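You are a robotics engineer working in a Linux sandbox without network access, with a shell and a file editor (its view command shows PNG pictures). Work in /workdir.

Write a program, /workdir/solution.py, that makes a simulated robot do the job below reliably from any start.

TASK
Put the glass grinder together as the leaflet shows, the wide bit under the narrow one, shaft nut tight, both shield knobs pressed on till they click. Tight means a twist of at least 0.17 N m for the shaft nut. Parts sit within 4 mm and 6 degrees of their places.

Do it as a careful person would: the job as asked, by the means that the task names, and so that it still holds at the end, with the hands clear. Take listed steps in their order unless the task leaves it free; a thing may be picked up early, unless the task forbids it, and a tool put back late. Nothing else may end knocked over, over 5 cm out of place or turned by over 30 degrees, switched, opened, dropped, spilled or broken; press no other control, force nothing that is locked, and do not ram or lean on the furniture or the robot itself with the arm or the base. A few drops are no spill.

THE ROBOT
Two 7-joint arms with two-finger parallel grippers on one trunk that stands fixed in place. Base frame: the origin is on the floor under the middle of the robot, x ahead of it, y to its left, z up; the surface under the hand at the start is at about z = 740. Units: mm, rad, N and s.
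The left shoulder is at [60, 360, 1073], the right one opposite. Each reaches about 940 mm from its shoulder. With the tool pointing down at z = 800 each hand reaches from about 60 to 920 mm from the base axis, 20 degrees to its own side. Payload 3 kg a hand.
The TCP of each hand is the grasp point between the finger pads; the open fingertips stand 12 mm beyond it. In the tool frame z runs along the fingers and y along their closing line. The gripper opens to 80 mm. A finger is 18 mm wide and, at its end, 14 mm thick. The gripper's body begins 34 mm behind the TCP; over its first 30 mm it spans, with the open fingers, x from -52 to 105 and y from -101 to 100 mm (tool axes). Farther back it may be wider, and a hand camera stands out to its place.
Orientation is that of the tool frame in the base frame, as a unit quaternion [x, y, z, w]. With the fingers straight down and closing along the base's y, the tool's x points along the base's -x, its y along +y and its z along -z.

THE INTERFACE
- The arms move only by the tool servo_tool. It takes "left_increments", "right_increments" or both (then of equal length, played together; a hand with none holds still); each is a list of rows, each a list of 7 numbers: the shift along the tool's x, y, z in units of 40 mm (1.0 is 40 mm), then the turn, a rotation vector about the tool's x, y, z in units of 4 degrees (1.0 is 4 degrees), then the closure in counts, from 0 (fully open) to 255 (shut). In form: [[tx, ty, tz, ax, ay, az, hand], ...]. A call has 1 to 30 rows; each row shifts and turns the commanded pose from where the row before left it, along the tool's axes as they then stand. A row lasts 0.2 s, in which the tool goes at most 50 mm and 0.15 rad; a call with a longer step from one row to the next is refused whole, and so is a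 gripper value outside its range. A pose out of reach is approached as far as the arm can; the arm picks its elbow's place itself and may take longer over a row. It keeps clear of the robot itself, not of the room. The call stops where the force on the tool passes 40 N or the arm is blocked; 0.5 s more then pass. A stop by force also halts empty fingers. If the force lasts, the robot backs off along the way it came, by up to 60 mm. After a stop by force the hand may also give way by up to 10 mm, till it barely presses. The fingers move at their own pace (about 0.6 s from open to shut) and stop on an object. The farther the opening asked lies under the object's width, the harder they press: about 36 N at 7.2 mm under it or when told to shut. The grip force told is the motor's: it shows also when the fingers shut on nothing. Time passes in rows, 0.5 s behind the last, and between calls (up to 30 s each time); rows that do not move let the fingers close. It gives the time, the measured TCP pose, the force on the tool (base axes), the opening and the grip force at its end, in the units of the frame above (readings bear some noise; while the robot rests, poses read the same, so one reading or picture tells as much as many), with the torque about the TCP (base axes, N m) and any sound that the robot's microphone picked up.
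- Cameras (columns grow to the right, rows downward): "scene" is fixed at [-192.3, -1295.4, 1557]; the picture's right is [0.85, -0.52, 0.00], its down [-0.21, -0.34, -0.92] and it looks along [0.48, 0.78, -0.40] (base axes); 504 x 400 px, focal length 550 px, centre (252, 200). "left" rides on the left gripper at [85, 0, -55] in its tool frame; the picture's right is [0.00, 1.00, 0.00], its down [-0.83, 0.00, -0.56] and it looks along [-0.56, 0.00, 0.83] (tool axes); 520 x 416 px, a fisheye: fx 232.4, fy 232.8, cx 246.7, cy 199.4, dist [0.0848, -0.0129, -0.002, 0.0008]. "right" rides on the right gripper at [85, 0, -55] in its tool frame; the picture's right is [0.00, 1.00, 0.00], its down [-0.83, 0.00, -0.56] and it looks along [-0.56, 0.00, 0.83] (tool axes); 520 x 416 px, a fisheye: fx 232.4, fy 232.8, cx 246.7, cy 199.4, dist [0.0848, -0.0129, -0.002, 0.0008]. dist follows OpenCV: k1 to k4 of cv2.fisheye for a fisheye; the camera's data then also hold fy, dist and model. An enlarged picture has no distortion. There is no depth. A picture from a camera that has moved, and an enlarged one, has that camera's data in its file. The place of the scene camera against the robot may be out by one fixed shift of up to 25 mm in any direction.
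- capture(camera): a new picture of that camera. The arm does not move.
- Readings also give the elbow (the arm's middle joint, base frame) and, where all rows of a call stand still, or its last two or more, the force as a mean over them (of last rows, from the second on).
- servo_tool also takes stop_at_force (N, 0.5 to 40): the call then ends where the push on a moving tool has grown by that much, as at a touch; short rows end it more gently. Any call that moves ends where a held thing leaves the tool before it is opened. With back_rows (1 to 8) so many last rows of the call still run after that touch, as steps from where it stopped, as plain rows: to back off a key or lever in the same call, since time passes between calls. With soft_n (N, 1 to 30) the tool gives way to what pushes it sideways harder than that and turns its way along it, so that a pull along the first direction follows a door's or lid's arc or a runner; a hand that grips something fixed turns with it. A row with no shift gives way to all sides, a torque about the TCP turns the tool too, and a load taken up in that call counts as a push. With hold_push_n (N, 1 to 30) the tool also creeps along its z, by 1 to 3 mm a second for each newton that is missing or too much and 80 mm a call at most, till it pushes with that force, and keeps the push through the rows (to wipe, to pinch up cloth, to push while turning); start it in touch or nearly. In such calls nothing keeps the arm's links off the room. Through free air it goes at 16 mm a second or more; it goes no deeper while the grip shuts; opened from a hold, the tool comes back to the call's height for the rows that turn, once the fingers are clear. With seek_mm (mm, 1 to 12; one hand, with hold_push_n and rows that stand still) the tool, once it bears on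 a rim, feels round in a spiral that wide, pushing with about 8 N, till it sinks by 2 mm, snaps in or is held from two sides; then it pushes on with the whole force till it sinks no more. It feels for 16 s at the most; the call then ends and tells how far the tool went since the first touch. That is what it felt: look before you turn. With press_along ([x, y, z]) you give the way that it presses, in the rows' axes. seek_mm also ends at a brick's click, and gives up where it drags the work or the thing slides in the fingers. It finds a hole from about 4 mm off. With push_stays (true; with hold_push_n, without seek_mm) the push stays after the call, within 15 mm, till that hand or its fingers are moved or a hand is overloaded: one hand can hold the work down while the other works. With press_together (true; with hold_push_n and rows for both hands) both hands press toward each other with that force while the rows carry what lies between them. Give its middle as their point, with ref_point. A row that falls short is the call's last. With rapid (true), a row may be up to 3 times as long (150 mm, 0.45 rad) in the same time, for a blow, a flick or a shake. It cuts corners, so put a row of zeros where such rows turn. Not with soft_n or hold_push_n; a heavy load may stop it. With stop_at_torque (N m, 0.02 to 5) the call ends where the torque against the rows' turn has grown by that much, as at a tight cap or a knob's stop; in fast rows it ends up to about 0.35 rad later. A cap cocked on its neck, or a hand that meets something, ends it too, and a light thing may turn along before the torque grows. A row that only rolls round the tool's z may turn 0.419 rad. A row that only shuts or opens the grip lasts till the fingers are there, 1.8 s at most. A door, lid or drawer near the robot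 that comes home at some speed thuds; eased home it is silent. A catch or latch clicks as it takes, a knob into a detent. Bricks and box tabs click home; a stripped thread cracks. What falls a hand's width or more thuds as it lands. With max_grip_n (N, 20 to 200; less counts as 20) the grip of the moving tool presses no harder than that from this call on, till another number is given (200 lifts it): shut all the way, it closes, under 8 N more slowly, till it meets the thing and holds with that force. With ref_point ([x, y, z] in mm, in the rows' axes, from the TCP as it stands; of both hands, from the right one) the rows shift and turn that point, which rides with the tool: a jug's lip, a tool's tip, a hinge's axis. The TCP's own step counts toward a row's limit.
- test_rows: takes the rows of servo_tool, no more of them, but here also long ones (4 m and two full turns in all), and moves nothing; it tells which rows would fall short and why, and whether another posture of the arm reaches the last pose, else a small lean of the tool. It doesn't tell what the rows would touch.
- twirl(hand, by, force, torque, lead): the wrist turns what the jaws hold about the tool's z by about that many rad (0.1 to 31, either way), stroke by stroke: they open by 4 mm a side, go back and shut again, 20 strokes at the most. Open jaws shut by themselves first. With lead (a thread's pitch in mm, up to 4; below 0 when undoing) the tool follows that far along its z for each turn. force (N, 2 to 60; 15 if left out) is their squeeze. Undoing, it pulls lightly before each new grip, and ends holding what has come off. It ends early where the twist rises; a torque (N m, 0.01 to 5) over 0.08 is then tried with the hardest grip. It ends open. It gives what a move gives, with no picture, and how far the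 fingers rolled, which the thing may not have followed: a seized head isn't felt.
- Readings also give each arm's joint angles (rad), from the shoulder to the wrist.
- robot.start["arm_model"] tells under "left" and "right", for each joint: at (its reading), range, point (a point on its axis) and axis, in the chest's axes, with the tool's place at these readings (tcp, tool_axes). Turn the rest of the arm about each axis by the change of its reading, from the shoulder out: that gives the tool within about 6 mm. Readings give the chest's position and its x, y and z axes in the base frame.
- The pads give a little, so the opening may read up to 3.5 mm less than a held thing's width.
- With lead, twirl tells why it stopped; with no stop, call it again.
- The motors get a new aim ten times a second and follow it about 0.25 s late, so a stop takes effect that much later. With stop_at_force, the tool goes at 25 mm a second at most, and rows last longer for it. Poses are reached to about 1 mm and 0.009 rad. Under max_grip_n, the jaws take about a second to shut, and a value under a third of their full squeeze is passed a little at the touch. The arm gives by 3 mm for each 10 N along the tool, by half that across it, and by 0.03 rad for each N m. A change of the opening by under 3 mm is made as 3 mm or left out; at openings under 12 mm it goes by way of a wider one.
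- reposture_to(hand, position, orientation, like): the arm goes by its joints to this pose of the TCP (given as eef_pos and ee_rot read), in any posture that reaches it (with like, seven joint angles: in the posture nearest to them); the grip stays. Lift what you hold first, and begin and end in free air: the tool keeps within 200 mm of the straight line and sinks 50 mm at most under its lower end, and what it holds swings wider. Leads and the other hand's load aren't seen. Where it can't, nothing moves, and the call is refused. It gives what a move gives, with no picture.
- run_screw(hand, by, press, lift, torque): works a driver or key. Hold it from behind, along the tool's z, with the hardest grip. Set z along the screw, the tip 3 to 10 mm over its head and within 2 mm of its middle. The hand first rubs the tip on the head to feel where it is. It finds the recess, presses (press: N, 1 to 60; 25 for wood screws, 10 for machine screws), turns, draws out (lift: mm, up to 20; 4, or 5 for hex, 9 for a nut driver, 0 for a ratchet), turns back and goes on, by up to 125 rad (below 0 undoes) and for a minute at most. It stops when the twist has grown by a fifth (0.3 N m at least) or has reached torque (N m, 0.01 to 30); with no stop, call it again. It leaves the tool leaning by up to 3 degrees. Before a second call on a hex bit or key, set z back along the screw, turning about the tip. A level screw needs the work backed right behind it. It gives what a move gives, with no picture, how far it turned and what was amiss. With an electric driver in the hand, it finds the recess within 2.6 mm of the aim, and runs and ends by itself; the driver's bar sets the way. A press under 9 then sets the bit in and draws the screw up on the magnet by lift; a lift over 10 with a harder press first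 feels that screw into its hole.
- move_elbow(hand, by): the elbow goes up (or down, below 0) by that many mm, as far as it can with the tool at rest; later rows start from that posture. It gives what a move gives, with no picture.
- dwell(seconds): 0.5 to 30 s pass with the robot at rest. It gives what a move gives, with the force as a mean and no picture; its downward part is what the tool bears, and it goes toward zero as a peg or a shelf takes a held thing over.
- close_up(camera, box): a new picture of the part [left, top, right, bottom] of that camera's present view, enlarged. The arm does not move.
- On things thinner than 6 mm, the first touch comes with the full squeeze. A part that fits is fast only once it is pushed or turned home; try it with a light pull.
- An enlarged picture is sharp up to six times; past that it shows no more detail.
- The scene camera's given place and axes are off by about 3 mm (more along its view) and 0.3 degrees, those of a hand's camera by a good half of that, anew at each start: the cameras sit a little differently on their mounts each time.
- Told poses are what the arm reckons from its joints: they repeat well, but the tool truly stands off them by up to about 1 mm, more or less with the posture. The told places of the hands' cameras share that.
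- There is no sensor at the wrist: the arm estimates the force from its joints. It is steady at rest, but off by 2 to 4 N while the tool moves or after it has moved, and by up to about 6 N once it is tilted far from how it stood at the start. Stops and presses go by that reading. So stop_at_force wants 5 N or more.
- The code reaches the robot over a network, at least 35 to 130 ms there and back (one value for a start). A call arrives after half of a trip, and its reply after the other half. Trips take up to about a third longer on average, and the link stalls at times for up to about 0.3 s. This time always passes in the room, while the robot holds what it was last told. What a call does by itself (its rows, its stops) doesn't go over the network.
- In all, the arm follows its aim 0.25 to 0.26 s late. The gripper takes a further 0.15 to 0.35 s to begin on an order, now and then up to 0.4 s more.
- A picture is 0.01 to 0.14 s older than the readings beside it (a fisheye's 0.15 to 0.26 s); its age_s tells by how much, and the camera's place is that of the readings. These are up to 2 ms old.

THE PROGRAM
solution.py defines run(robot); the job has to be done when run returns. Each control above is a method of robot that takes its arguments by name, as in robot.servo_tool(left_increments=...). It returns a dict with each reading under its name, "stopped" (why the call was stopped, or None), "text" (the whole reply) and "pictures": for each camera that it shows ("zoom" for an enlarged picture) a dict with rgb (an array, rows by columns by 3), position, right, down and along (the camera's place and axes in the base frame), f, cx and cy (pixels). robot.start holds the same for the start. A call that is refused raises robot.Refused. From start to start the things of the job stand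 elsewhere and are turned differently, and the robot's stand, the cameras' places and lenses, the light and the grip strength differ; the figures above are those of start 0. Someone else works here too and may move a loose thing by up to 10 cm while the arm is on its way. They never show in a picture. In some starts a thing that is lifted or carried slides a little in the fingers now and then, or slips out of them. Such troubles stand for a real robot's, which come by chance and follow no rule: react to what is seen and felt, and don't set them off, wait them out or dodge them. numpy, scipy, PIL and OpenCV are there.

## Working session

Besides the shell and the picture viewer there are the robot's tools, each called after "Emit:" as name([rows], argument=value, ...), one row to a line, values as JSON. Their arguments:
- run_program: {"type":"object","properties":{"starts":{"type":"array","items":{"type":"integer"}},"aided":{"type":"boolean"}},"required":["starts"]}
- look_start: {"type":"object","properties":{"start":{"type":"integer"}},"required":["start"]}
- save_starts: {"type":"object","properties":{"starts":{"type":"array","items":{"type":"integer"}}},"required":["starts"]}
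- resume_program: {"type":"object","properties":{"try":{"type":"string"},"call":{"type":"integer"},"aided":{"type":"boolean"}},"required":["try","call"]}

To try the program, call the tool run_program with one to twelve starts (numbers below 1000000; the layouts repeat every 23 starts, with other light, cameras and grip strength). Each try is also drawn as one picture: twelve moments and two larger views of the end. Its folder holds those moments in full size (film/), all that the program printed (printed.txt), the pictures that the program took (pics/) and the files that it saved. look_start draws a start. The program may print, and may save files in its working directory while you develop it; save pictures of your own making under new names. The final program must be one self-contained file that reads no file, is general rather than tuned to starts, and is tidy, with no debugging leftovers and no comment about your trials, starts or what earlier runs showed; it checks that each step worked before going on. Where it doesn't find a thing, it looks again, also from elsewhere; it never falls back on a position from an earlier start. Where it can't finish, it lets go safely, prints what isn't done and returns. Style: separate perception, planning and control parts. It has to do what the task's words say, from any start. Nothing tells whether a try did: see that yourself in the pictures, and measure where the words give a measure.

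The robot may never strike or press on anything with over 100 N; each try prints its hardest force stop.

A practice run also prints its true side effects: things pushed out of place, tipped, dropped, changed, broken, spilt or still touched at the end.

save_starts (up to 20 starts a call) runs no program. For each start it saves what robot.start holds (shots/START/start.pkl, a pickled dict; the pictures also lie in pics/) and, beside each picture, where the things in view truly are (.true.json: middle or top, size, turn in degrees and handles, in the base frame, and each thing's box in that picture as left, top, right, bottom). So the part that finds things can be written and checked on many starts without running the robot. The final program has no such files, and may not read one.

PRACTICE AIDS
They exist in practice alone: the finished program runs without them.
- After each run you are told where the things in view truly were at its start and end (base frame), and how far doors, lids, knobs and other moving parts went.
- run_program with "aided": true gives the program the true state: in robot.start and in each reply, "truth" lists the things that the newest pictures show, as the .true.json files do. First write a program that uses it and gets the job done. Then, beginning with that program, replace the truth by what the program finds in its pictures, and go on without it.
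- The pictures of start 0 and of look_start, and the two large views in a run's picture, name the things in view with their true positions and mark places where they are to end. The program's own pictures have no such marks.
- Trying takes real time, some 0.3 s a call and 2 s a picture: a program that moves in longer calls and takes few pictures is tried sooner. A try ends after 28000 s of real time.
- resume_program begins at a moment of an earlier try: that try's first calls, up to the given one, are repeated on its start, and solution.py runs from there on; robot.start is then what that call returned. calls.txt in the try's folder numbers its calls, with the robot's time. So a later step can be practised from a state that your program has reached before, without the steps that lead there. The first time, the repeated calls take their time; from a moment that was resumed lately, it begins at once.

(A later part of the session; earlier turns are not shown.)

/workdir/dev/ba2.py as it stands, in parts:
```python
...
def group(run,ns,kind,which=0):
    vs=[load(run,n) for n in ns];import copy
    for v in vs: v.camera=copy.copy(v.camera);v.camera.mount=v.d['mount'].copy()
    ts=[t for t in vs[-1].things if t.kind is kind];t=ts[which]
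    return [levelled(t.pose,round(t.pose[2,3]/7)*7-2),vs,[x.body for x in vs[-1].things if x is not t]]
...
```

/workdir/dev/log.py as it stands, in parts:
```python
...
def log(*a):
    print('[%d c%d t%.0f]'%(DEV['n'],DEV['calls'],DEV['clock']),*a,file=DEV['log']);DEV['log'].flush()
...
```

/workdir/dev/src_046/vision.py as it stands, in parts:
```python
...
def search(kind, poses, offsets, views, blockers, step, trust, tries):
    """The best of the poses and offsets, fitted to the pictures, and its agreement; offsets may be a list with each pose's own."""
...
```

View /tmp/m.png

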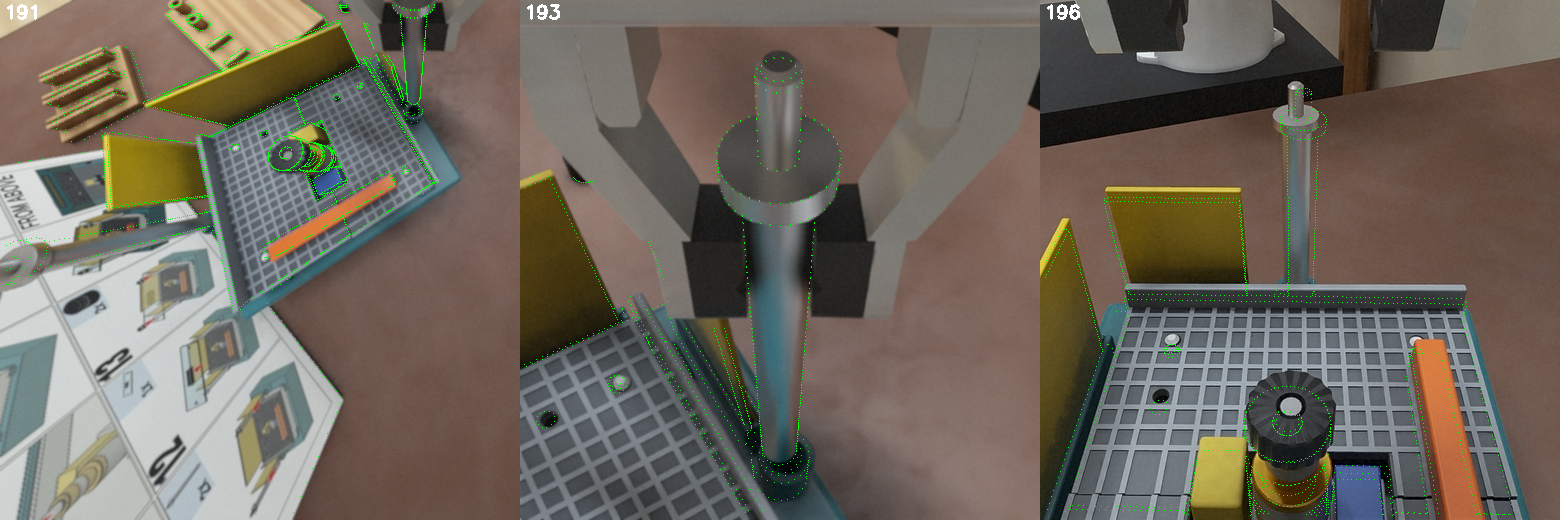

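```bash
cd /workdir/dev; cat > /tmp/st.py <<'E'
import re,glob,numpy as np
R=[]
for f in sorted(glob.glob('/workdir/runs/04[0246]_*/log.txt')):
    step=None;L=open(f).read().split('\n')
    for i,l in enumerate(L):
        m=re.search('===== (.*) state',l)
        if m: step=m.group(1)
        m=re.search(r'group housing d \[.*?\] err \[(.*?)\].* s ([\d.]+) \[(.*?)\]',l)
        if m and step and len(m.group(3).split(','))>=2 and 'held' in L[i-1]:
            e=np.array(m.group(1).split(),float)
            nxt=next((x for x in L[i:i+9] if 'lowered' in x),None)
            R.append((f[14:25],step,e,float(nxt.split()[-1]) if nxt else np.nan))
E=np.array([r[2] for r in R]);left=np.array([r[3] for r in R]);ok=np.hypot(E[:,0],E[:,1])<6
print(len(E),E[ok].mean(0),E[ok].std(0))
for lo,hi in ((0,0.5),(0.5,1),(1,1.5),(1.5,2),(2,9)):
    s=ok&(abs(E[:,2])>=lo)&(abs(E[:,2])<hi);print(lo,hi,s.sum(),np.hypot(E[s,0],E[s,1]).mean().round(2),'caught',np.nanmean(left[s]>3).round(2))
for st in dict.fromkeys(r[1] for r in R):
    s=np.array([r[1]==st for r in R])&ok;print(st,s.sum(),np.hypot(E[s,0],E[s,1]).mean().round(2),E[s,2].mean().round(2),E[s,2].std().round(2),'caught %.2f'%np.mean(left[s]>3))
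print([(r[0],r[1],r[2].tolist(),r[3]) for r in R if abs(r[2][2])>=2])
E
python3 /tmp/st.py
```

```text
500 [-0.0008  0.0952  0.407 ] [0.60606877 0.64172966 0.59421461]
0 0.5 209 0.77 caught 0.12
0.5 1 199 0.78 caught 0.09
1 1.5 82 0.7 caught 0.1
1.5 2 9 0.79 caught 0.11
2 9 1 2.83 caught 1.0
water tray 31 0.59 -0.07 0.44 caught 0.00
shaft seal 32 0.68 0.42 0.55 caught 0.97
filler block 30 0.65 0.52 0.39 caught 0.13
wick sponge 31 0.65 0.42 0.45 caught 0.03
wide bit 29 0.73 0.51 0.48 caught 0.21
narrow bit 29 0.68 0.36 0.5 caught 0.03
shaft nut 29 0.61 0.49 0.52 caught 0.00
work grid 57 0.73 0.64 0.52 caught 0.00
fence 28 0.8 0.52 0.33 caught 0.00
wide guard 27 0.66 0.67 0.46 caught 0.15
narrow guard 53 0.9 0.59 0.58 caught 0.06
shield post 51 0.9 0.48 0.81 caught 0.02
eye shield 25 0.97 0.06 0.55 caught 0.08
shield knob 48 0.92 -0.05 0.59 caught 0.00
[('046_start40', 'shield post', [1.5, -2.4, -4.0], 23.9)]
```

```bash
cd /workdir && wc -l src/*.py && ls dev | head -100
```

```text
   200 src/control.py
   318 src/geom.py
   162 src/handle.py
   395 src/job.py
   139 src/kin.py
   335 src/parts.py
   486 src/plan.py
   207 src/scout.py
   192 src/space.py
   364 src/survey.py
   363 src/vision.py
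  3161 total
## context 9
e10.py = dev runner with injected drops (STEPS, DROPS, RANDOM_DROPS), goes on after failed steps. 041: tip grasp of flat narrow guard works (table and board).
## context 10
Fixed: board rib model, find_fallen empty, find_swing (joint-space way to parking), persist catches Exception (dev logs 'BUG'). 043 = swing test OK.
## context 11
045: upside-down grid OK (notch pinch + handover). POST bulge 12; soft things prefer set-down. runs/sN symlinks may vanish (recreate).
ba.py
ba2.py
build.py
chk.py
crop.py
d2.py
data.py
e1.py
e10.py
e2.py
e3.py
e4.py
e5.py
e6.py
e7.py
e8.py
e9.py
fit1.py
fit2.py
geom_old.py
last.sh
lg.sh
lib0.py
lib1.py
log.py
mk.sh
mont.py
np.py
pa.sh
pm.py
pmodels.py
q.py
res.sh
sh.sh
sim.py
slips.py
src_042
src_044
src_046
sub.py
t10.py
t11.py
t12.py
t13.py
t14.py
t15.py
t16.py
t17.py
t18.py
t19.py
t2.py
t20.py
t21.py
t22.py
t23.py
t24.py
t25.py
t26.py
t27.py
t28.py
t29.py
t3.py
t30.py
t31.py
t32.py
t33.py
t34.py
t35.py
t36.py
t37.py
t38.py
t39.py
t4.py
t40.py
t41.py
t42.py
t5.py
t50.py
t6.py
t7.py
t8.py
t9.py
t_kin.py
tmap.py
tri.py
und.py
```

```bash
cd /workdir && cat src/parts.py
```

```text
from geom import *

# ======================================================================
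# THE KIT: each part's frame lies under its middle, upright as assembled
# ======================================================================

TABLE = 740.0
DECK = 70.0


def housing_shape():
    """Origin under the shaft; the long slot is at the back, toward +y."""
    shape = Shape(2.5).box((-120, 120), (-90, 100), (5, DECK), 4.6).box((-110, 110), (-80, 90), (0, 5), weight=0)
    shape.turned([(0, DECK), (6.4, DECK), (6.4, 85), (4, 85), (4, 149.2), (3.2, 150), (0, 150)])
    for a in SIDES:
        shape.turned([(0, DECK), (10.5, DECK), (10.5, 92), (7.7, 92), (6.4, 90.9), (6.4, DECK)], (107 * a, 0))
        shape.box((-83.8, 83.8), (90 + 1.8 * a, 90 + 5.45 * a), (DECK, 84.2), 1.5)
        for b in SIDES:
            shape.box((105 * a + 1.8 * b, 105 * a + 5.45 * b), (18.2, 81.8), (DECK, 84.2), 1.5)
            shape.box((91 * a, 96 * a), (55 * b, 75 * b), (DECK, 77), 1.8)
            shape.box((68 * a, 88 * a), (76 * b, 81 * b), (DECK, 77), 1.8)
    return shape


def tray_shape():
    """What stands inside it is white on white, so those edges count for little."""
    shape = Shape(2.0).box((-90, 90), (-75, 75), (0, 3.7), 0.3, weight=0.3)
    shape.turned([(0, 4), (11, 4), (11, 14), (7.2, 14), (7.2, 4)], weight=0.6, foot=0.2)
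    for a in SIDES:
        shape.box((87 * a, 90.1 * a), (-75, 75), (4, 24), 0.6, foot=0)
        shape.box((-87, 87), (72 * a, 75.1 * a), (4, 24), 0.6, foot=0)
        for b in SIDES:
            shape.turned([(0, 4), (5.5, 4), (5.5, 24), (3, 24), (3, 29), (2.2, 29.8), (0, 29.8)], (68 * a, 52 * b), 0.25)
            shape.box((-15.4, 15.4), (22.8 * a + 8.8 * b, 22.8 * a + 11.4 * b), (4, 10), 1, 0.2)
            shape.box((12.9 * b, 15.4 * b), (22.8 * a - 8.8, 22.8 * a + 8.8), (4, 10), 1, 0.2)
    return shape


def grid_shape():
    """The rib runs along its +x edge, the notch is in its -x edge."""
    shape = Shape(2.0).box((-28.5, 40.5), (-75, 75), (0, 5), weight=0).box((40.5, 44.5), (-75, 75), (0, 17), 1)
    for z, normal, weight in ((0, -Z, 0.5), (5, Z, 1.0)):
        shape.line((-28.5, -35, z), (-28.5, 35, z), normal, -X, weight=weight)
        for a in SIDES:
            shape.line((-44.5, 75 * a, z), (40.5, 75 * a, z), normal, a * Y, weight=weight)
            shape.line((-44.5, 35 * a, z), (-28.5, 35 * a, z), normal, -a * Y, weight=weight)
            shape.line((-44.5, 35 * a, 0.8 * z), (-44.5, 75 * a, 0.8 * z), normal, -X, weight=weight)
    for a in SIDES:
        shape.box((-44.5, -28.5), (35 * a, 75 * a), (0, 5), weight=0)
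        shape.circle(3.5, 4, at=(23, 52 * a), weight=2).circle(3.25, 4, at=(-5, 52 * a), weight=2)
    return shape


def shield_shape():
    shape = Shape(2.5, is_clear=True).box((-120, 120), (-40, 40), (0, 3.7)).box((-30, 30), (-6, 6), (3.7, 20), 2)
    for a in SIDES:
        shape.circle(4, 3.7, at=(107 * a, 0))
    return shape


def ring_shape(radius, height, edge, bore, lead_in, bands=()):
    shape = Shape(1.2).turned([(bore, 0), (radius - edge, 0), (radius, edge), (radius, height - edge),
                               (radius - edge, height), (bore, height)], foot=1)
    for z, up in ((0, -1), (height, 1)):
        shape.circle(bore + lead_in, z, (0, up), (-1, 0), weight=0.7).circle(bore, z - up * lead_in, (0, up), (-1, 0))
    for z in bands:
        shape.circle(radius, z, (1, 0.01), (1, -0.01), weight=0.5)
    return shape


def knob_shape():
    shape = Shape(1.2).turned([(0, 0), (10, 0), (10, 12.6), (8, 14.6), (0, 14.6)], foot=1)
    return shape.circle(3.2, 0, (0, -1), (-1, 0), weight=2)


def block_shape(x, y, z, rounding):
    return Shape(1.5).box((-x / 2, x / 2), (-y / 2, y / 2), (0, z), rounding, foot=1)


def fence_shape():
    shape = Shape(1.5).box((-55, 55), (-6, 6), (8, 24), 1, foot=1)
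    for a in SIDES:
        shape.turned([(0, 0), (2.75, 0), (2.75, 8), (0, 8)], (40 * a, 0))
    return shape


def post_shape():
    return Shape(1.5).turned([(0, 0), (5, 0), (6, 1), (6, 112), (9, 112), (9, 116), (3, 116), (3, 127.2), (2.2, 128), (0, 128)])


def board_shape():
    """Origin between the two cups for the posts."""
    shape = Shape(3.0).box((-150, 29.7), (-52.3, 177.3), (0, 14), 1.7)
    for a in SIDES:
        shape.turned([(0, 14), (11, 14), (11, 32), (7.4, 32), (7.4, 14)], (0, 27.5 * a))
        shape.box((-20, 20), (108.5 + 25 * a, 116.5 + 25 * a), (14, 25), 1)
    return shape


def rack_shape():
    shape = Shape(2.5).box((-50, 50), (-66.8, 66.8), (0, 12), 1.5)
    for slot, a in itertools.product((-45, 0, 45), SIDES):
        shape.box((-42, 42), (slot + 2.1 * a, slot + 8 * a), (12, 28), 0.5)
    return shape


@functools.lru_cache(None)
def hand_shape(opening):
    """The gripper in the tool's frame, with its camera and the wrist behind it."""
    shape = Shape(3.0)
    for a in SIDES:
        for half, inner, outer, zs in ((9, 0, 14, (-6, 12)), (10, 4, 21, (-16, -6)), (10.5, 9, 26.5, (-34, -16))):
            shape.box((-half, half), (a * (opening / 2 + inner), a * (opening / 2 + outer)), zs, weight=0)
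    for xs, half, zs in (((-21, 21), 101, (-52, -34)), ((-26, 26), 104, (-75, -52)), ((-33, 33), 104, (-115, -75)),
                         ((-52, -24), 18, (-82, -45)), ((71, 106), 14, (-82, -48)), ((26, 80), 6, (-98, -64)),
                         ((-47, 47), 90, (-160, -112))):
        shape.box(xs, (-half, half), zs, weight=0)
    return shape.turned([(0, -260), (50, -260), (50, -160), (0, -160)], weight=0)


def pads_shapes(opening):
    """The black pads as plain blocks, and those of their edges that the hand's camera sees sharply."""
    blocks, edges = Shape(1.0), Shape(1.0)
    for a in SIDES:
        blocks.box((-8.8, 8.8), (a * (opening / 2 + 0.7), a * (opening / 2 + 9.5)), (-5.6, 9.25), foot=1)
        for ends in (((8.8, 9.5, -4.5), (8.8, 9.5, 7.3)), ((8.8, 2, 9.25), (8.8, 8.3, 9.25)), ((-8.8, 1.5, -5.6), (-8.8, 6, -5.6))):
            edges.line(*(ends + Y * opening / 2) * (1, a, 1), X, -Z)
    edges.skin = blocks.skin
    return blocks, edges


@dataclass(eq=False)
class Pinch:
    """Two faces by which a part can be held.

    Its frame closes along y; half is its extent along x and z; the part is wider by bulge on the fingers' way there.
    """
    pose: np.ndarray
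    width: float
    half: tuple
    cost: float = 0.0
    bulge: float = 0.0

    @property
    def is_thin(self):
        """Are its faces the mere edges of a plate?"""
        return 0 < self.half[0] < 2

    def about(self, rotation):
        """A turn in its frame, as a turn in the part's."""
        return self.pose @ rotation @ inverse(self.pose)


@dataclass(eq=False)
class Kind:
    """What is known about one sort of thing.

    Twins are turns that leave it the same, lies the ways it can rest; bears tells that things can lie on it, coloured
    how much of its rim shows its colour, squeeze by how many mm the fingers close on it if it is soft, and wobble by
    how many degrees it may lean about its x where it stands. A slim one shows only its edge to the hand that holds it.
    """
    name: str
    shape: Shape
    colour: str
    twins: list = field(default_factory=lambda: [np.eye(4)])
    lies: list = field(default_factory=lambda: [np.eye(4)])
    pinches: list = field(default_factory=list)
    is_round: bool = False
    is_slim: bool = False
    bears: bool = False
    coloured: float = 0.6
    squeeze: float = math.inf
    wobble: float = 0.4

    @property
    def is_soft(self):
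        return math.isfinite(self.squeeze)

    @property
    def can_be_set_down(self):
        return self.shape.radius < 30

    def about_centre(self, rotation):
        return shift(*self.shape.centre) @ rotation @ shift(*-self.shape.centre)

    def symmetries(self):
        spins = [turn(Z, angle) for angle in range(0, 360, 15 if self.is_round else 360)]
        return np.array([self.about_centre(spin @ twin) for twin in self.twins for spin in spins])

    def gap(self, a, b):
        """Distance and angle between two poses, as far as they can be told apart."""
        distance = length(carry(a, self.shape.centre) - carry(b, self.shape.centre))
        if self.is_round:
            return distance, min(angle_between((a @ twin)[:3, 2], b[:3, 2]) for twin in self.twins)
        return distance, min(gap(a @ twin, b)[1] for twin in self.twins)

    def lie_of(self, pose):
        """The way of resting that is nearest to a pose."""
        return max((lie @ twin for lie in self.lies for twin in self.symmetries), key=lambda lie: lie[2, :3] @ pose[2, :3])

    def resting(self, rotation, x, y, z):
        """Its pose with the given turn, its middle over (x, y) and its lowest point at z."""
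        middle = carry(rotation, self.shape.centre)
        return moved(rotation, (x - middle[0], y - middle[1], z - carry(rotation, self.shape.corners)[:, 2].min()))


ROUND_ABOUT, OVER, ON_BACK, ON_END = turn(Z, 180), turn(X, 180), turn(X, 90), turn(Y, 90)
BOX_TWINS = [SAME, ROUND_ABOUT, OVER, turn(Y, 180)]
ACROSS = turn(Z, 90)


def round_kind(name, shape, colour, twins, lies, **rest):
    width, _, height = shape.bounds[1] - shape.bounds[0]
    middle = shift(0, 0, height / 2)
    pinches = [Pinch(middle, round(width + 0.2), (0, height / 2 - 0.5)),
               Pinch(middle @ ON_BACK, height, (0.4 * width, 0.4 * width), 1.0)]
    return Kind(name, shape, colour, twins, lies, pinches, True, **rest)


def block_kind(name, colour, x, y, z, rounding, lies=(SAME, ON_BACK, ON_END), **rest):
    middle = shift(0, 0, z / 2)
    pinches = [Pinch(middle, y, (x / 2, z / 2)), Pinch(middle @ ACROSS, x, (y / 2, z / 2)),
               Pinch(middle @ ON_BACK, z, (x / 2, y / 2))]
    return Kind(name, block_shape(x, y, z, rounding), colour, BOX_TWINS, lies,
                [pinch for pinch in pinches if pinch.width < 70], **rest)


LEAFLET = Kind("leaflet", Shape(6).box((0, 4), (-210, 210), (5, 302), foot=1), "white", lies=[turn(Y, 30)])
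HOUSING = Kind("housing", housing_shape(), "teal", bears=True, pinches=[
    Pinch(shift(0, 0, 122) @ turn(Z, yaw), 8, (0, 26)) for yaw in range(0, 180, 30)])
BOARD = Kind("board", board_shape(), "wood", bears=True, pinches=[
    Pinch(shift(0, 112.5 + 25 * a, 19.5), 8, (20, 5.5)) for a in SIDES])
RACK = Kind("rack", rack_shape(), "wood", [SAME, ROUND_ABOUT], bears=True, pinches=[
    Pinch(shift(0, slot, 20), 16, (42, 8)) for slot in (0, 45)])
TRAY = Kind("water tray", tray_shape(), "white", [SAME, ROUND_ABOUT], bears=True, coloured=0.4, pinches=[
    Pinch(shift(0, 73.5, 14), 3, (60, 10)), Pinch(shift(88.5, 0, 14) @ ACROSS, 3, (45, 10))])
GRID = Kind("work grid", grid_shape(), "grey", lies=[SAME, turn(Y, 188)], bears=True, pinches=[
    Pinch(shift(42.5, 0, 11) @ ACROSS, 4, (75, 6)), Pinch(shift(8.1, 0, 7.6) @ turn(Y, -8) @ ACROSS, 74.4, (8, 2.5), 9.0)])
SHIELD = Kind("eye shield", shield_shape(), "grey", [SAME, ROUND_ABOUT], bears=True, pinches=[
    Pinch(shift(0, 0, 12), 12, (30, 8)), Pinch(shift(0, 0, 12) @ ACROSS, 60, (6, 8), 1.5)])
SEAL = round_kind("shaft seal", ring_shape(12, 8, 0.9, 4.15, 0.1), "red", [SAME, OVER], [SAME, ON_END], squeeze=3.0)
WIDE_BIT = round_kind("wide bit", ring_shape(12.55, 25, 0.5, 4.2, 1, (4, 21)), "brass", [SAME, OVER], [SAME, ON_END])
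NARROW_BIT = round_kind("narrow bit", ring_shape(8.5, 20, 0.5, 4.2, 1, (7, 13)), "brass", [SAME, OVER], [SAME, ON_END])
NUT = round_kind("shaft nut", ring_shape(12.4, 12, 0.2, 4.2, 0.1), "black", [SAME, OVER], [SAME, ON_END])
KNOB = round_kind("shield knob", knob_shape(), "black", [SAME], [SAME, ON_END, OVER])
POST = Kind("shield post", post_shape(), "grey", lies=[SAME, turn(Y, 88.5)], is_round=True, coloured=0.0,
            pinches=[Pinch(shift(0, 0, 60), 12, (0, 50), bulge=12)])
FILLER = block_kind("filler block", "blue", 24, 16, 25, 1)
SPONGE = block_kind("wick sponge", "yellow", 24, 16, 42, 1.5, squeeze=3.5)
WIDE_GUARD, NARROW_GUARD = (block_kind(name, "yellow", width, 3, 85, 0.5, (turn(X, 2.5), ON_BACK), is_slim=True, wobble=5.0)
                            for name, width in (("wide guard", 160), ("narrow guard", 56)))
FENCE = Kind("fence", fence_shape(), "orange", [SAME, ROUND_ABOUT], [SAME, ON_BACK, OVER], is_slim=True, pinches=[
    Pinch(shift(0, 0, 16), 12, (55, 8)), Pinch(shift(0, 0, 16) @ ON_BACK, 16, (36, 6))])

# The holders, and what stands in them when the kit is laid out.
LOADS = {BOARD: [(POST, (0, 27.5, 14)), (POST, (0, -27.5, 14))],
         RACK: [(WIDE_GUARD, (0, -45, 12)), (NARROW_GUARD, (0, 0, 12)), (NARROW_GUARD, (0, 45, 12))]}
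# The things that can be slid along the table, and by what they may be taken for that.
HANDLES = {HOUSING: [HOUSING, NUT, POST], BOARD: [BOARD], RACK: [RACK, NARROW_GUARD]}


def loaded(holder, colour):
    shape = Shape(holder.shape.spacing).joined(holder.shape, np.zeros(3))
    for kind, offset in LOADS[holder]:
        shape.joined(kind.shape, np.array(offset))
    return Kind(holder.name, shape, colour, coloured=0.3)


@dataclass(eq=False)
class Step:
    """A part's seat in the housing's frame.

    It begins to engage entry mm above the seat. Its mates are the earlier steps whose parts take it, each with the
    place where they meet. The first grasp takes it no farther than short mm above the seat, with up to push N.
    """
    name: str
    kind: Kind
    seat: np.ndarray
    entry: float
    mates: list = field(default_factory=list)
    short: float = 0.0
    push: float = 12.0
    screwed: bool = False
    clicks: bool = False


def leaflet_steps():
    """The leaflet's steps, in its order."""
    tray = Step("water tray", TRAY, shift(0, 0, DECK), 15)
    grids = [Step("work grid", GRID, turn(Z, 90 - 90 * a) @ shift(45, 0, 94), 6, [(tray, (68 * a, 52 * b)) for b in SIDES])
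             for a in SIDES]
    posts = [Step("shield post", POST, shift(107 * a, 0, DECK), 22) for a in SIDES]
    pins = [(post, (107 * a, 0)) for a, post in zip(SIDES, posts)]
    return [
        tray,
        Step("shaft seal", SEAL, shift(0, 0, 85), 65, short=25, push=28),
        Step("filler block", FILLER, shift(0, -23, 74), 6, [(tray, (12 * a, -23)) for a in SIDES]),
        Step("wick sponge", SPONGE, shift(0, 23, 74), 6, [(tray, (12 * a, 23)) for a in SIDES]),
        Step("wide bit", WIDE_BIT, shift(0, 0, 93), 57),
        Step("narrow bit", NARROW_BIT, shift(0, 0, 118), 32),
        Step("shaft nut", NUT, shift(0, 0, 138), 12, screwed=True),
        *grids,
        Step("fence", FENCE, shift(0, -52, 91), 8, [(grid, (40 * a, -52)) for a, grid in zip(SIDES, grids)]),
        Step("wide guard", WIDE_GUARD, shift(0, 90, DECK), 14),
        *[Step("narrow guard", NARROW_GUARD, shift(105 * a, 50, DECK) @ ACROSS, 14) for a in SIDES],
        *posts,
        Step("eye shield", SHIELD, shift(0, 0, 186), 12, pins),
        *[Step("shield knob", KNOB, shift(*place, 190), 8, [(post, place)], push=30, clicks=True) for post, place in pins]]


@dataclass(eq=False)
class Thing:
    """One piece of the kit, and where it is thought to be."""
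    kind: Kind
    pose: np.ndarray

    @property
    def centre(self):
        return carry(self.pose, self.kind.shape.centre)

    @property
    def body(self):
        return self.kind.shape, self.pose

    @property
    def is_flat_guard(self):
        return self.kind in (WIDE_GUARD, NARROW_GUARD) and abs(self.pose[2, 1]) > 0.9

    def carries(self, other):
        """Does another thing rest on its base, and not on the table?"""
        low, high = self.kind.shape.boxes[0]
        middle = carry(inverse(self.pose), other.centre)[:2]
        lowest = carry(inverse(self.pose) @ other.pose, other.kind.shape.corners)[:, 2].min()
        return (middle > low[:2]).all() and (middle < high[:2]).all() and abs(lowest - high[2]) < 5
```

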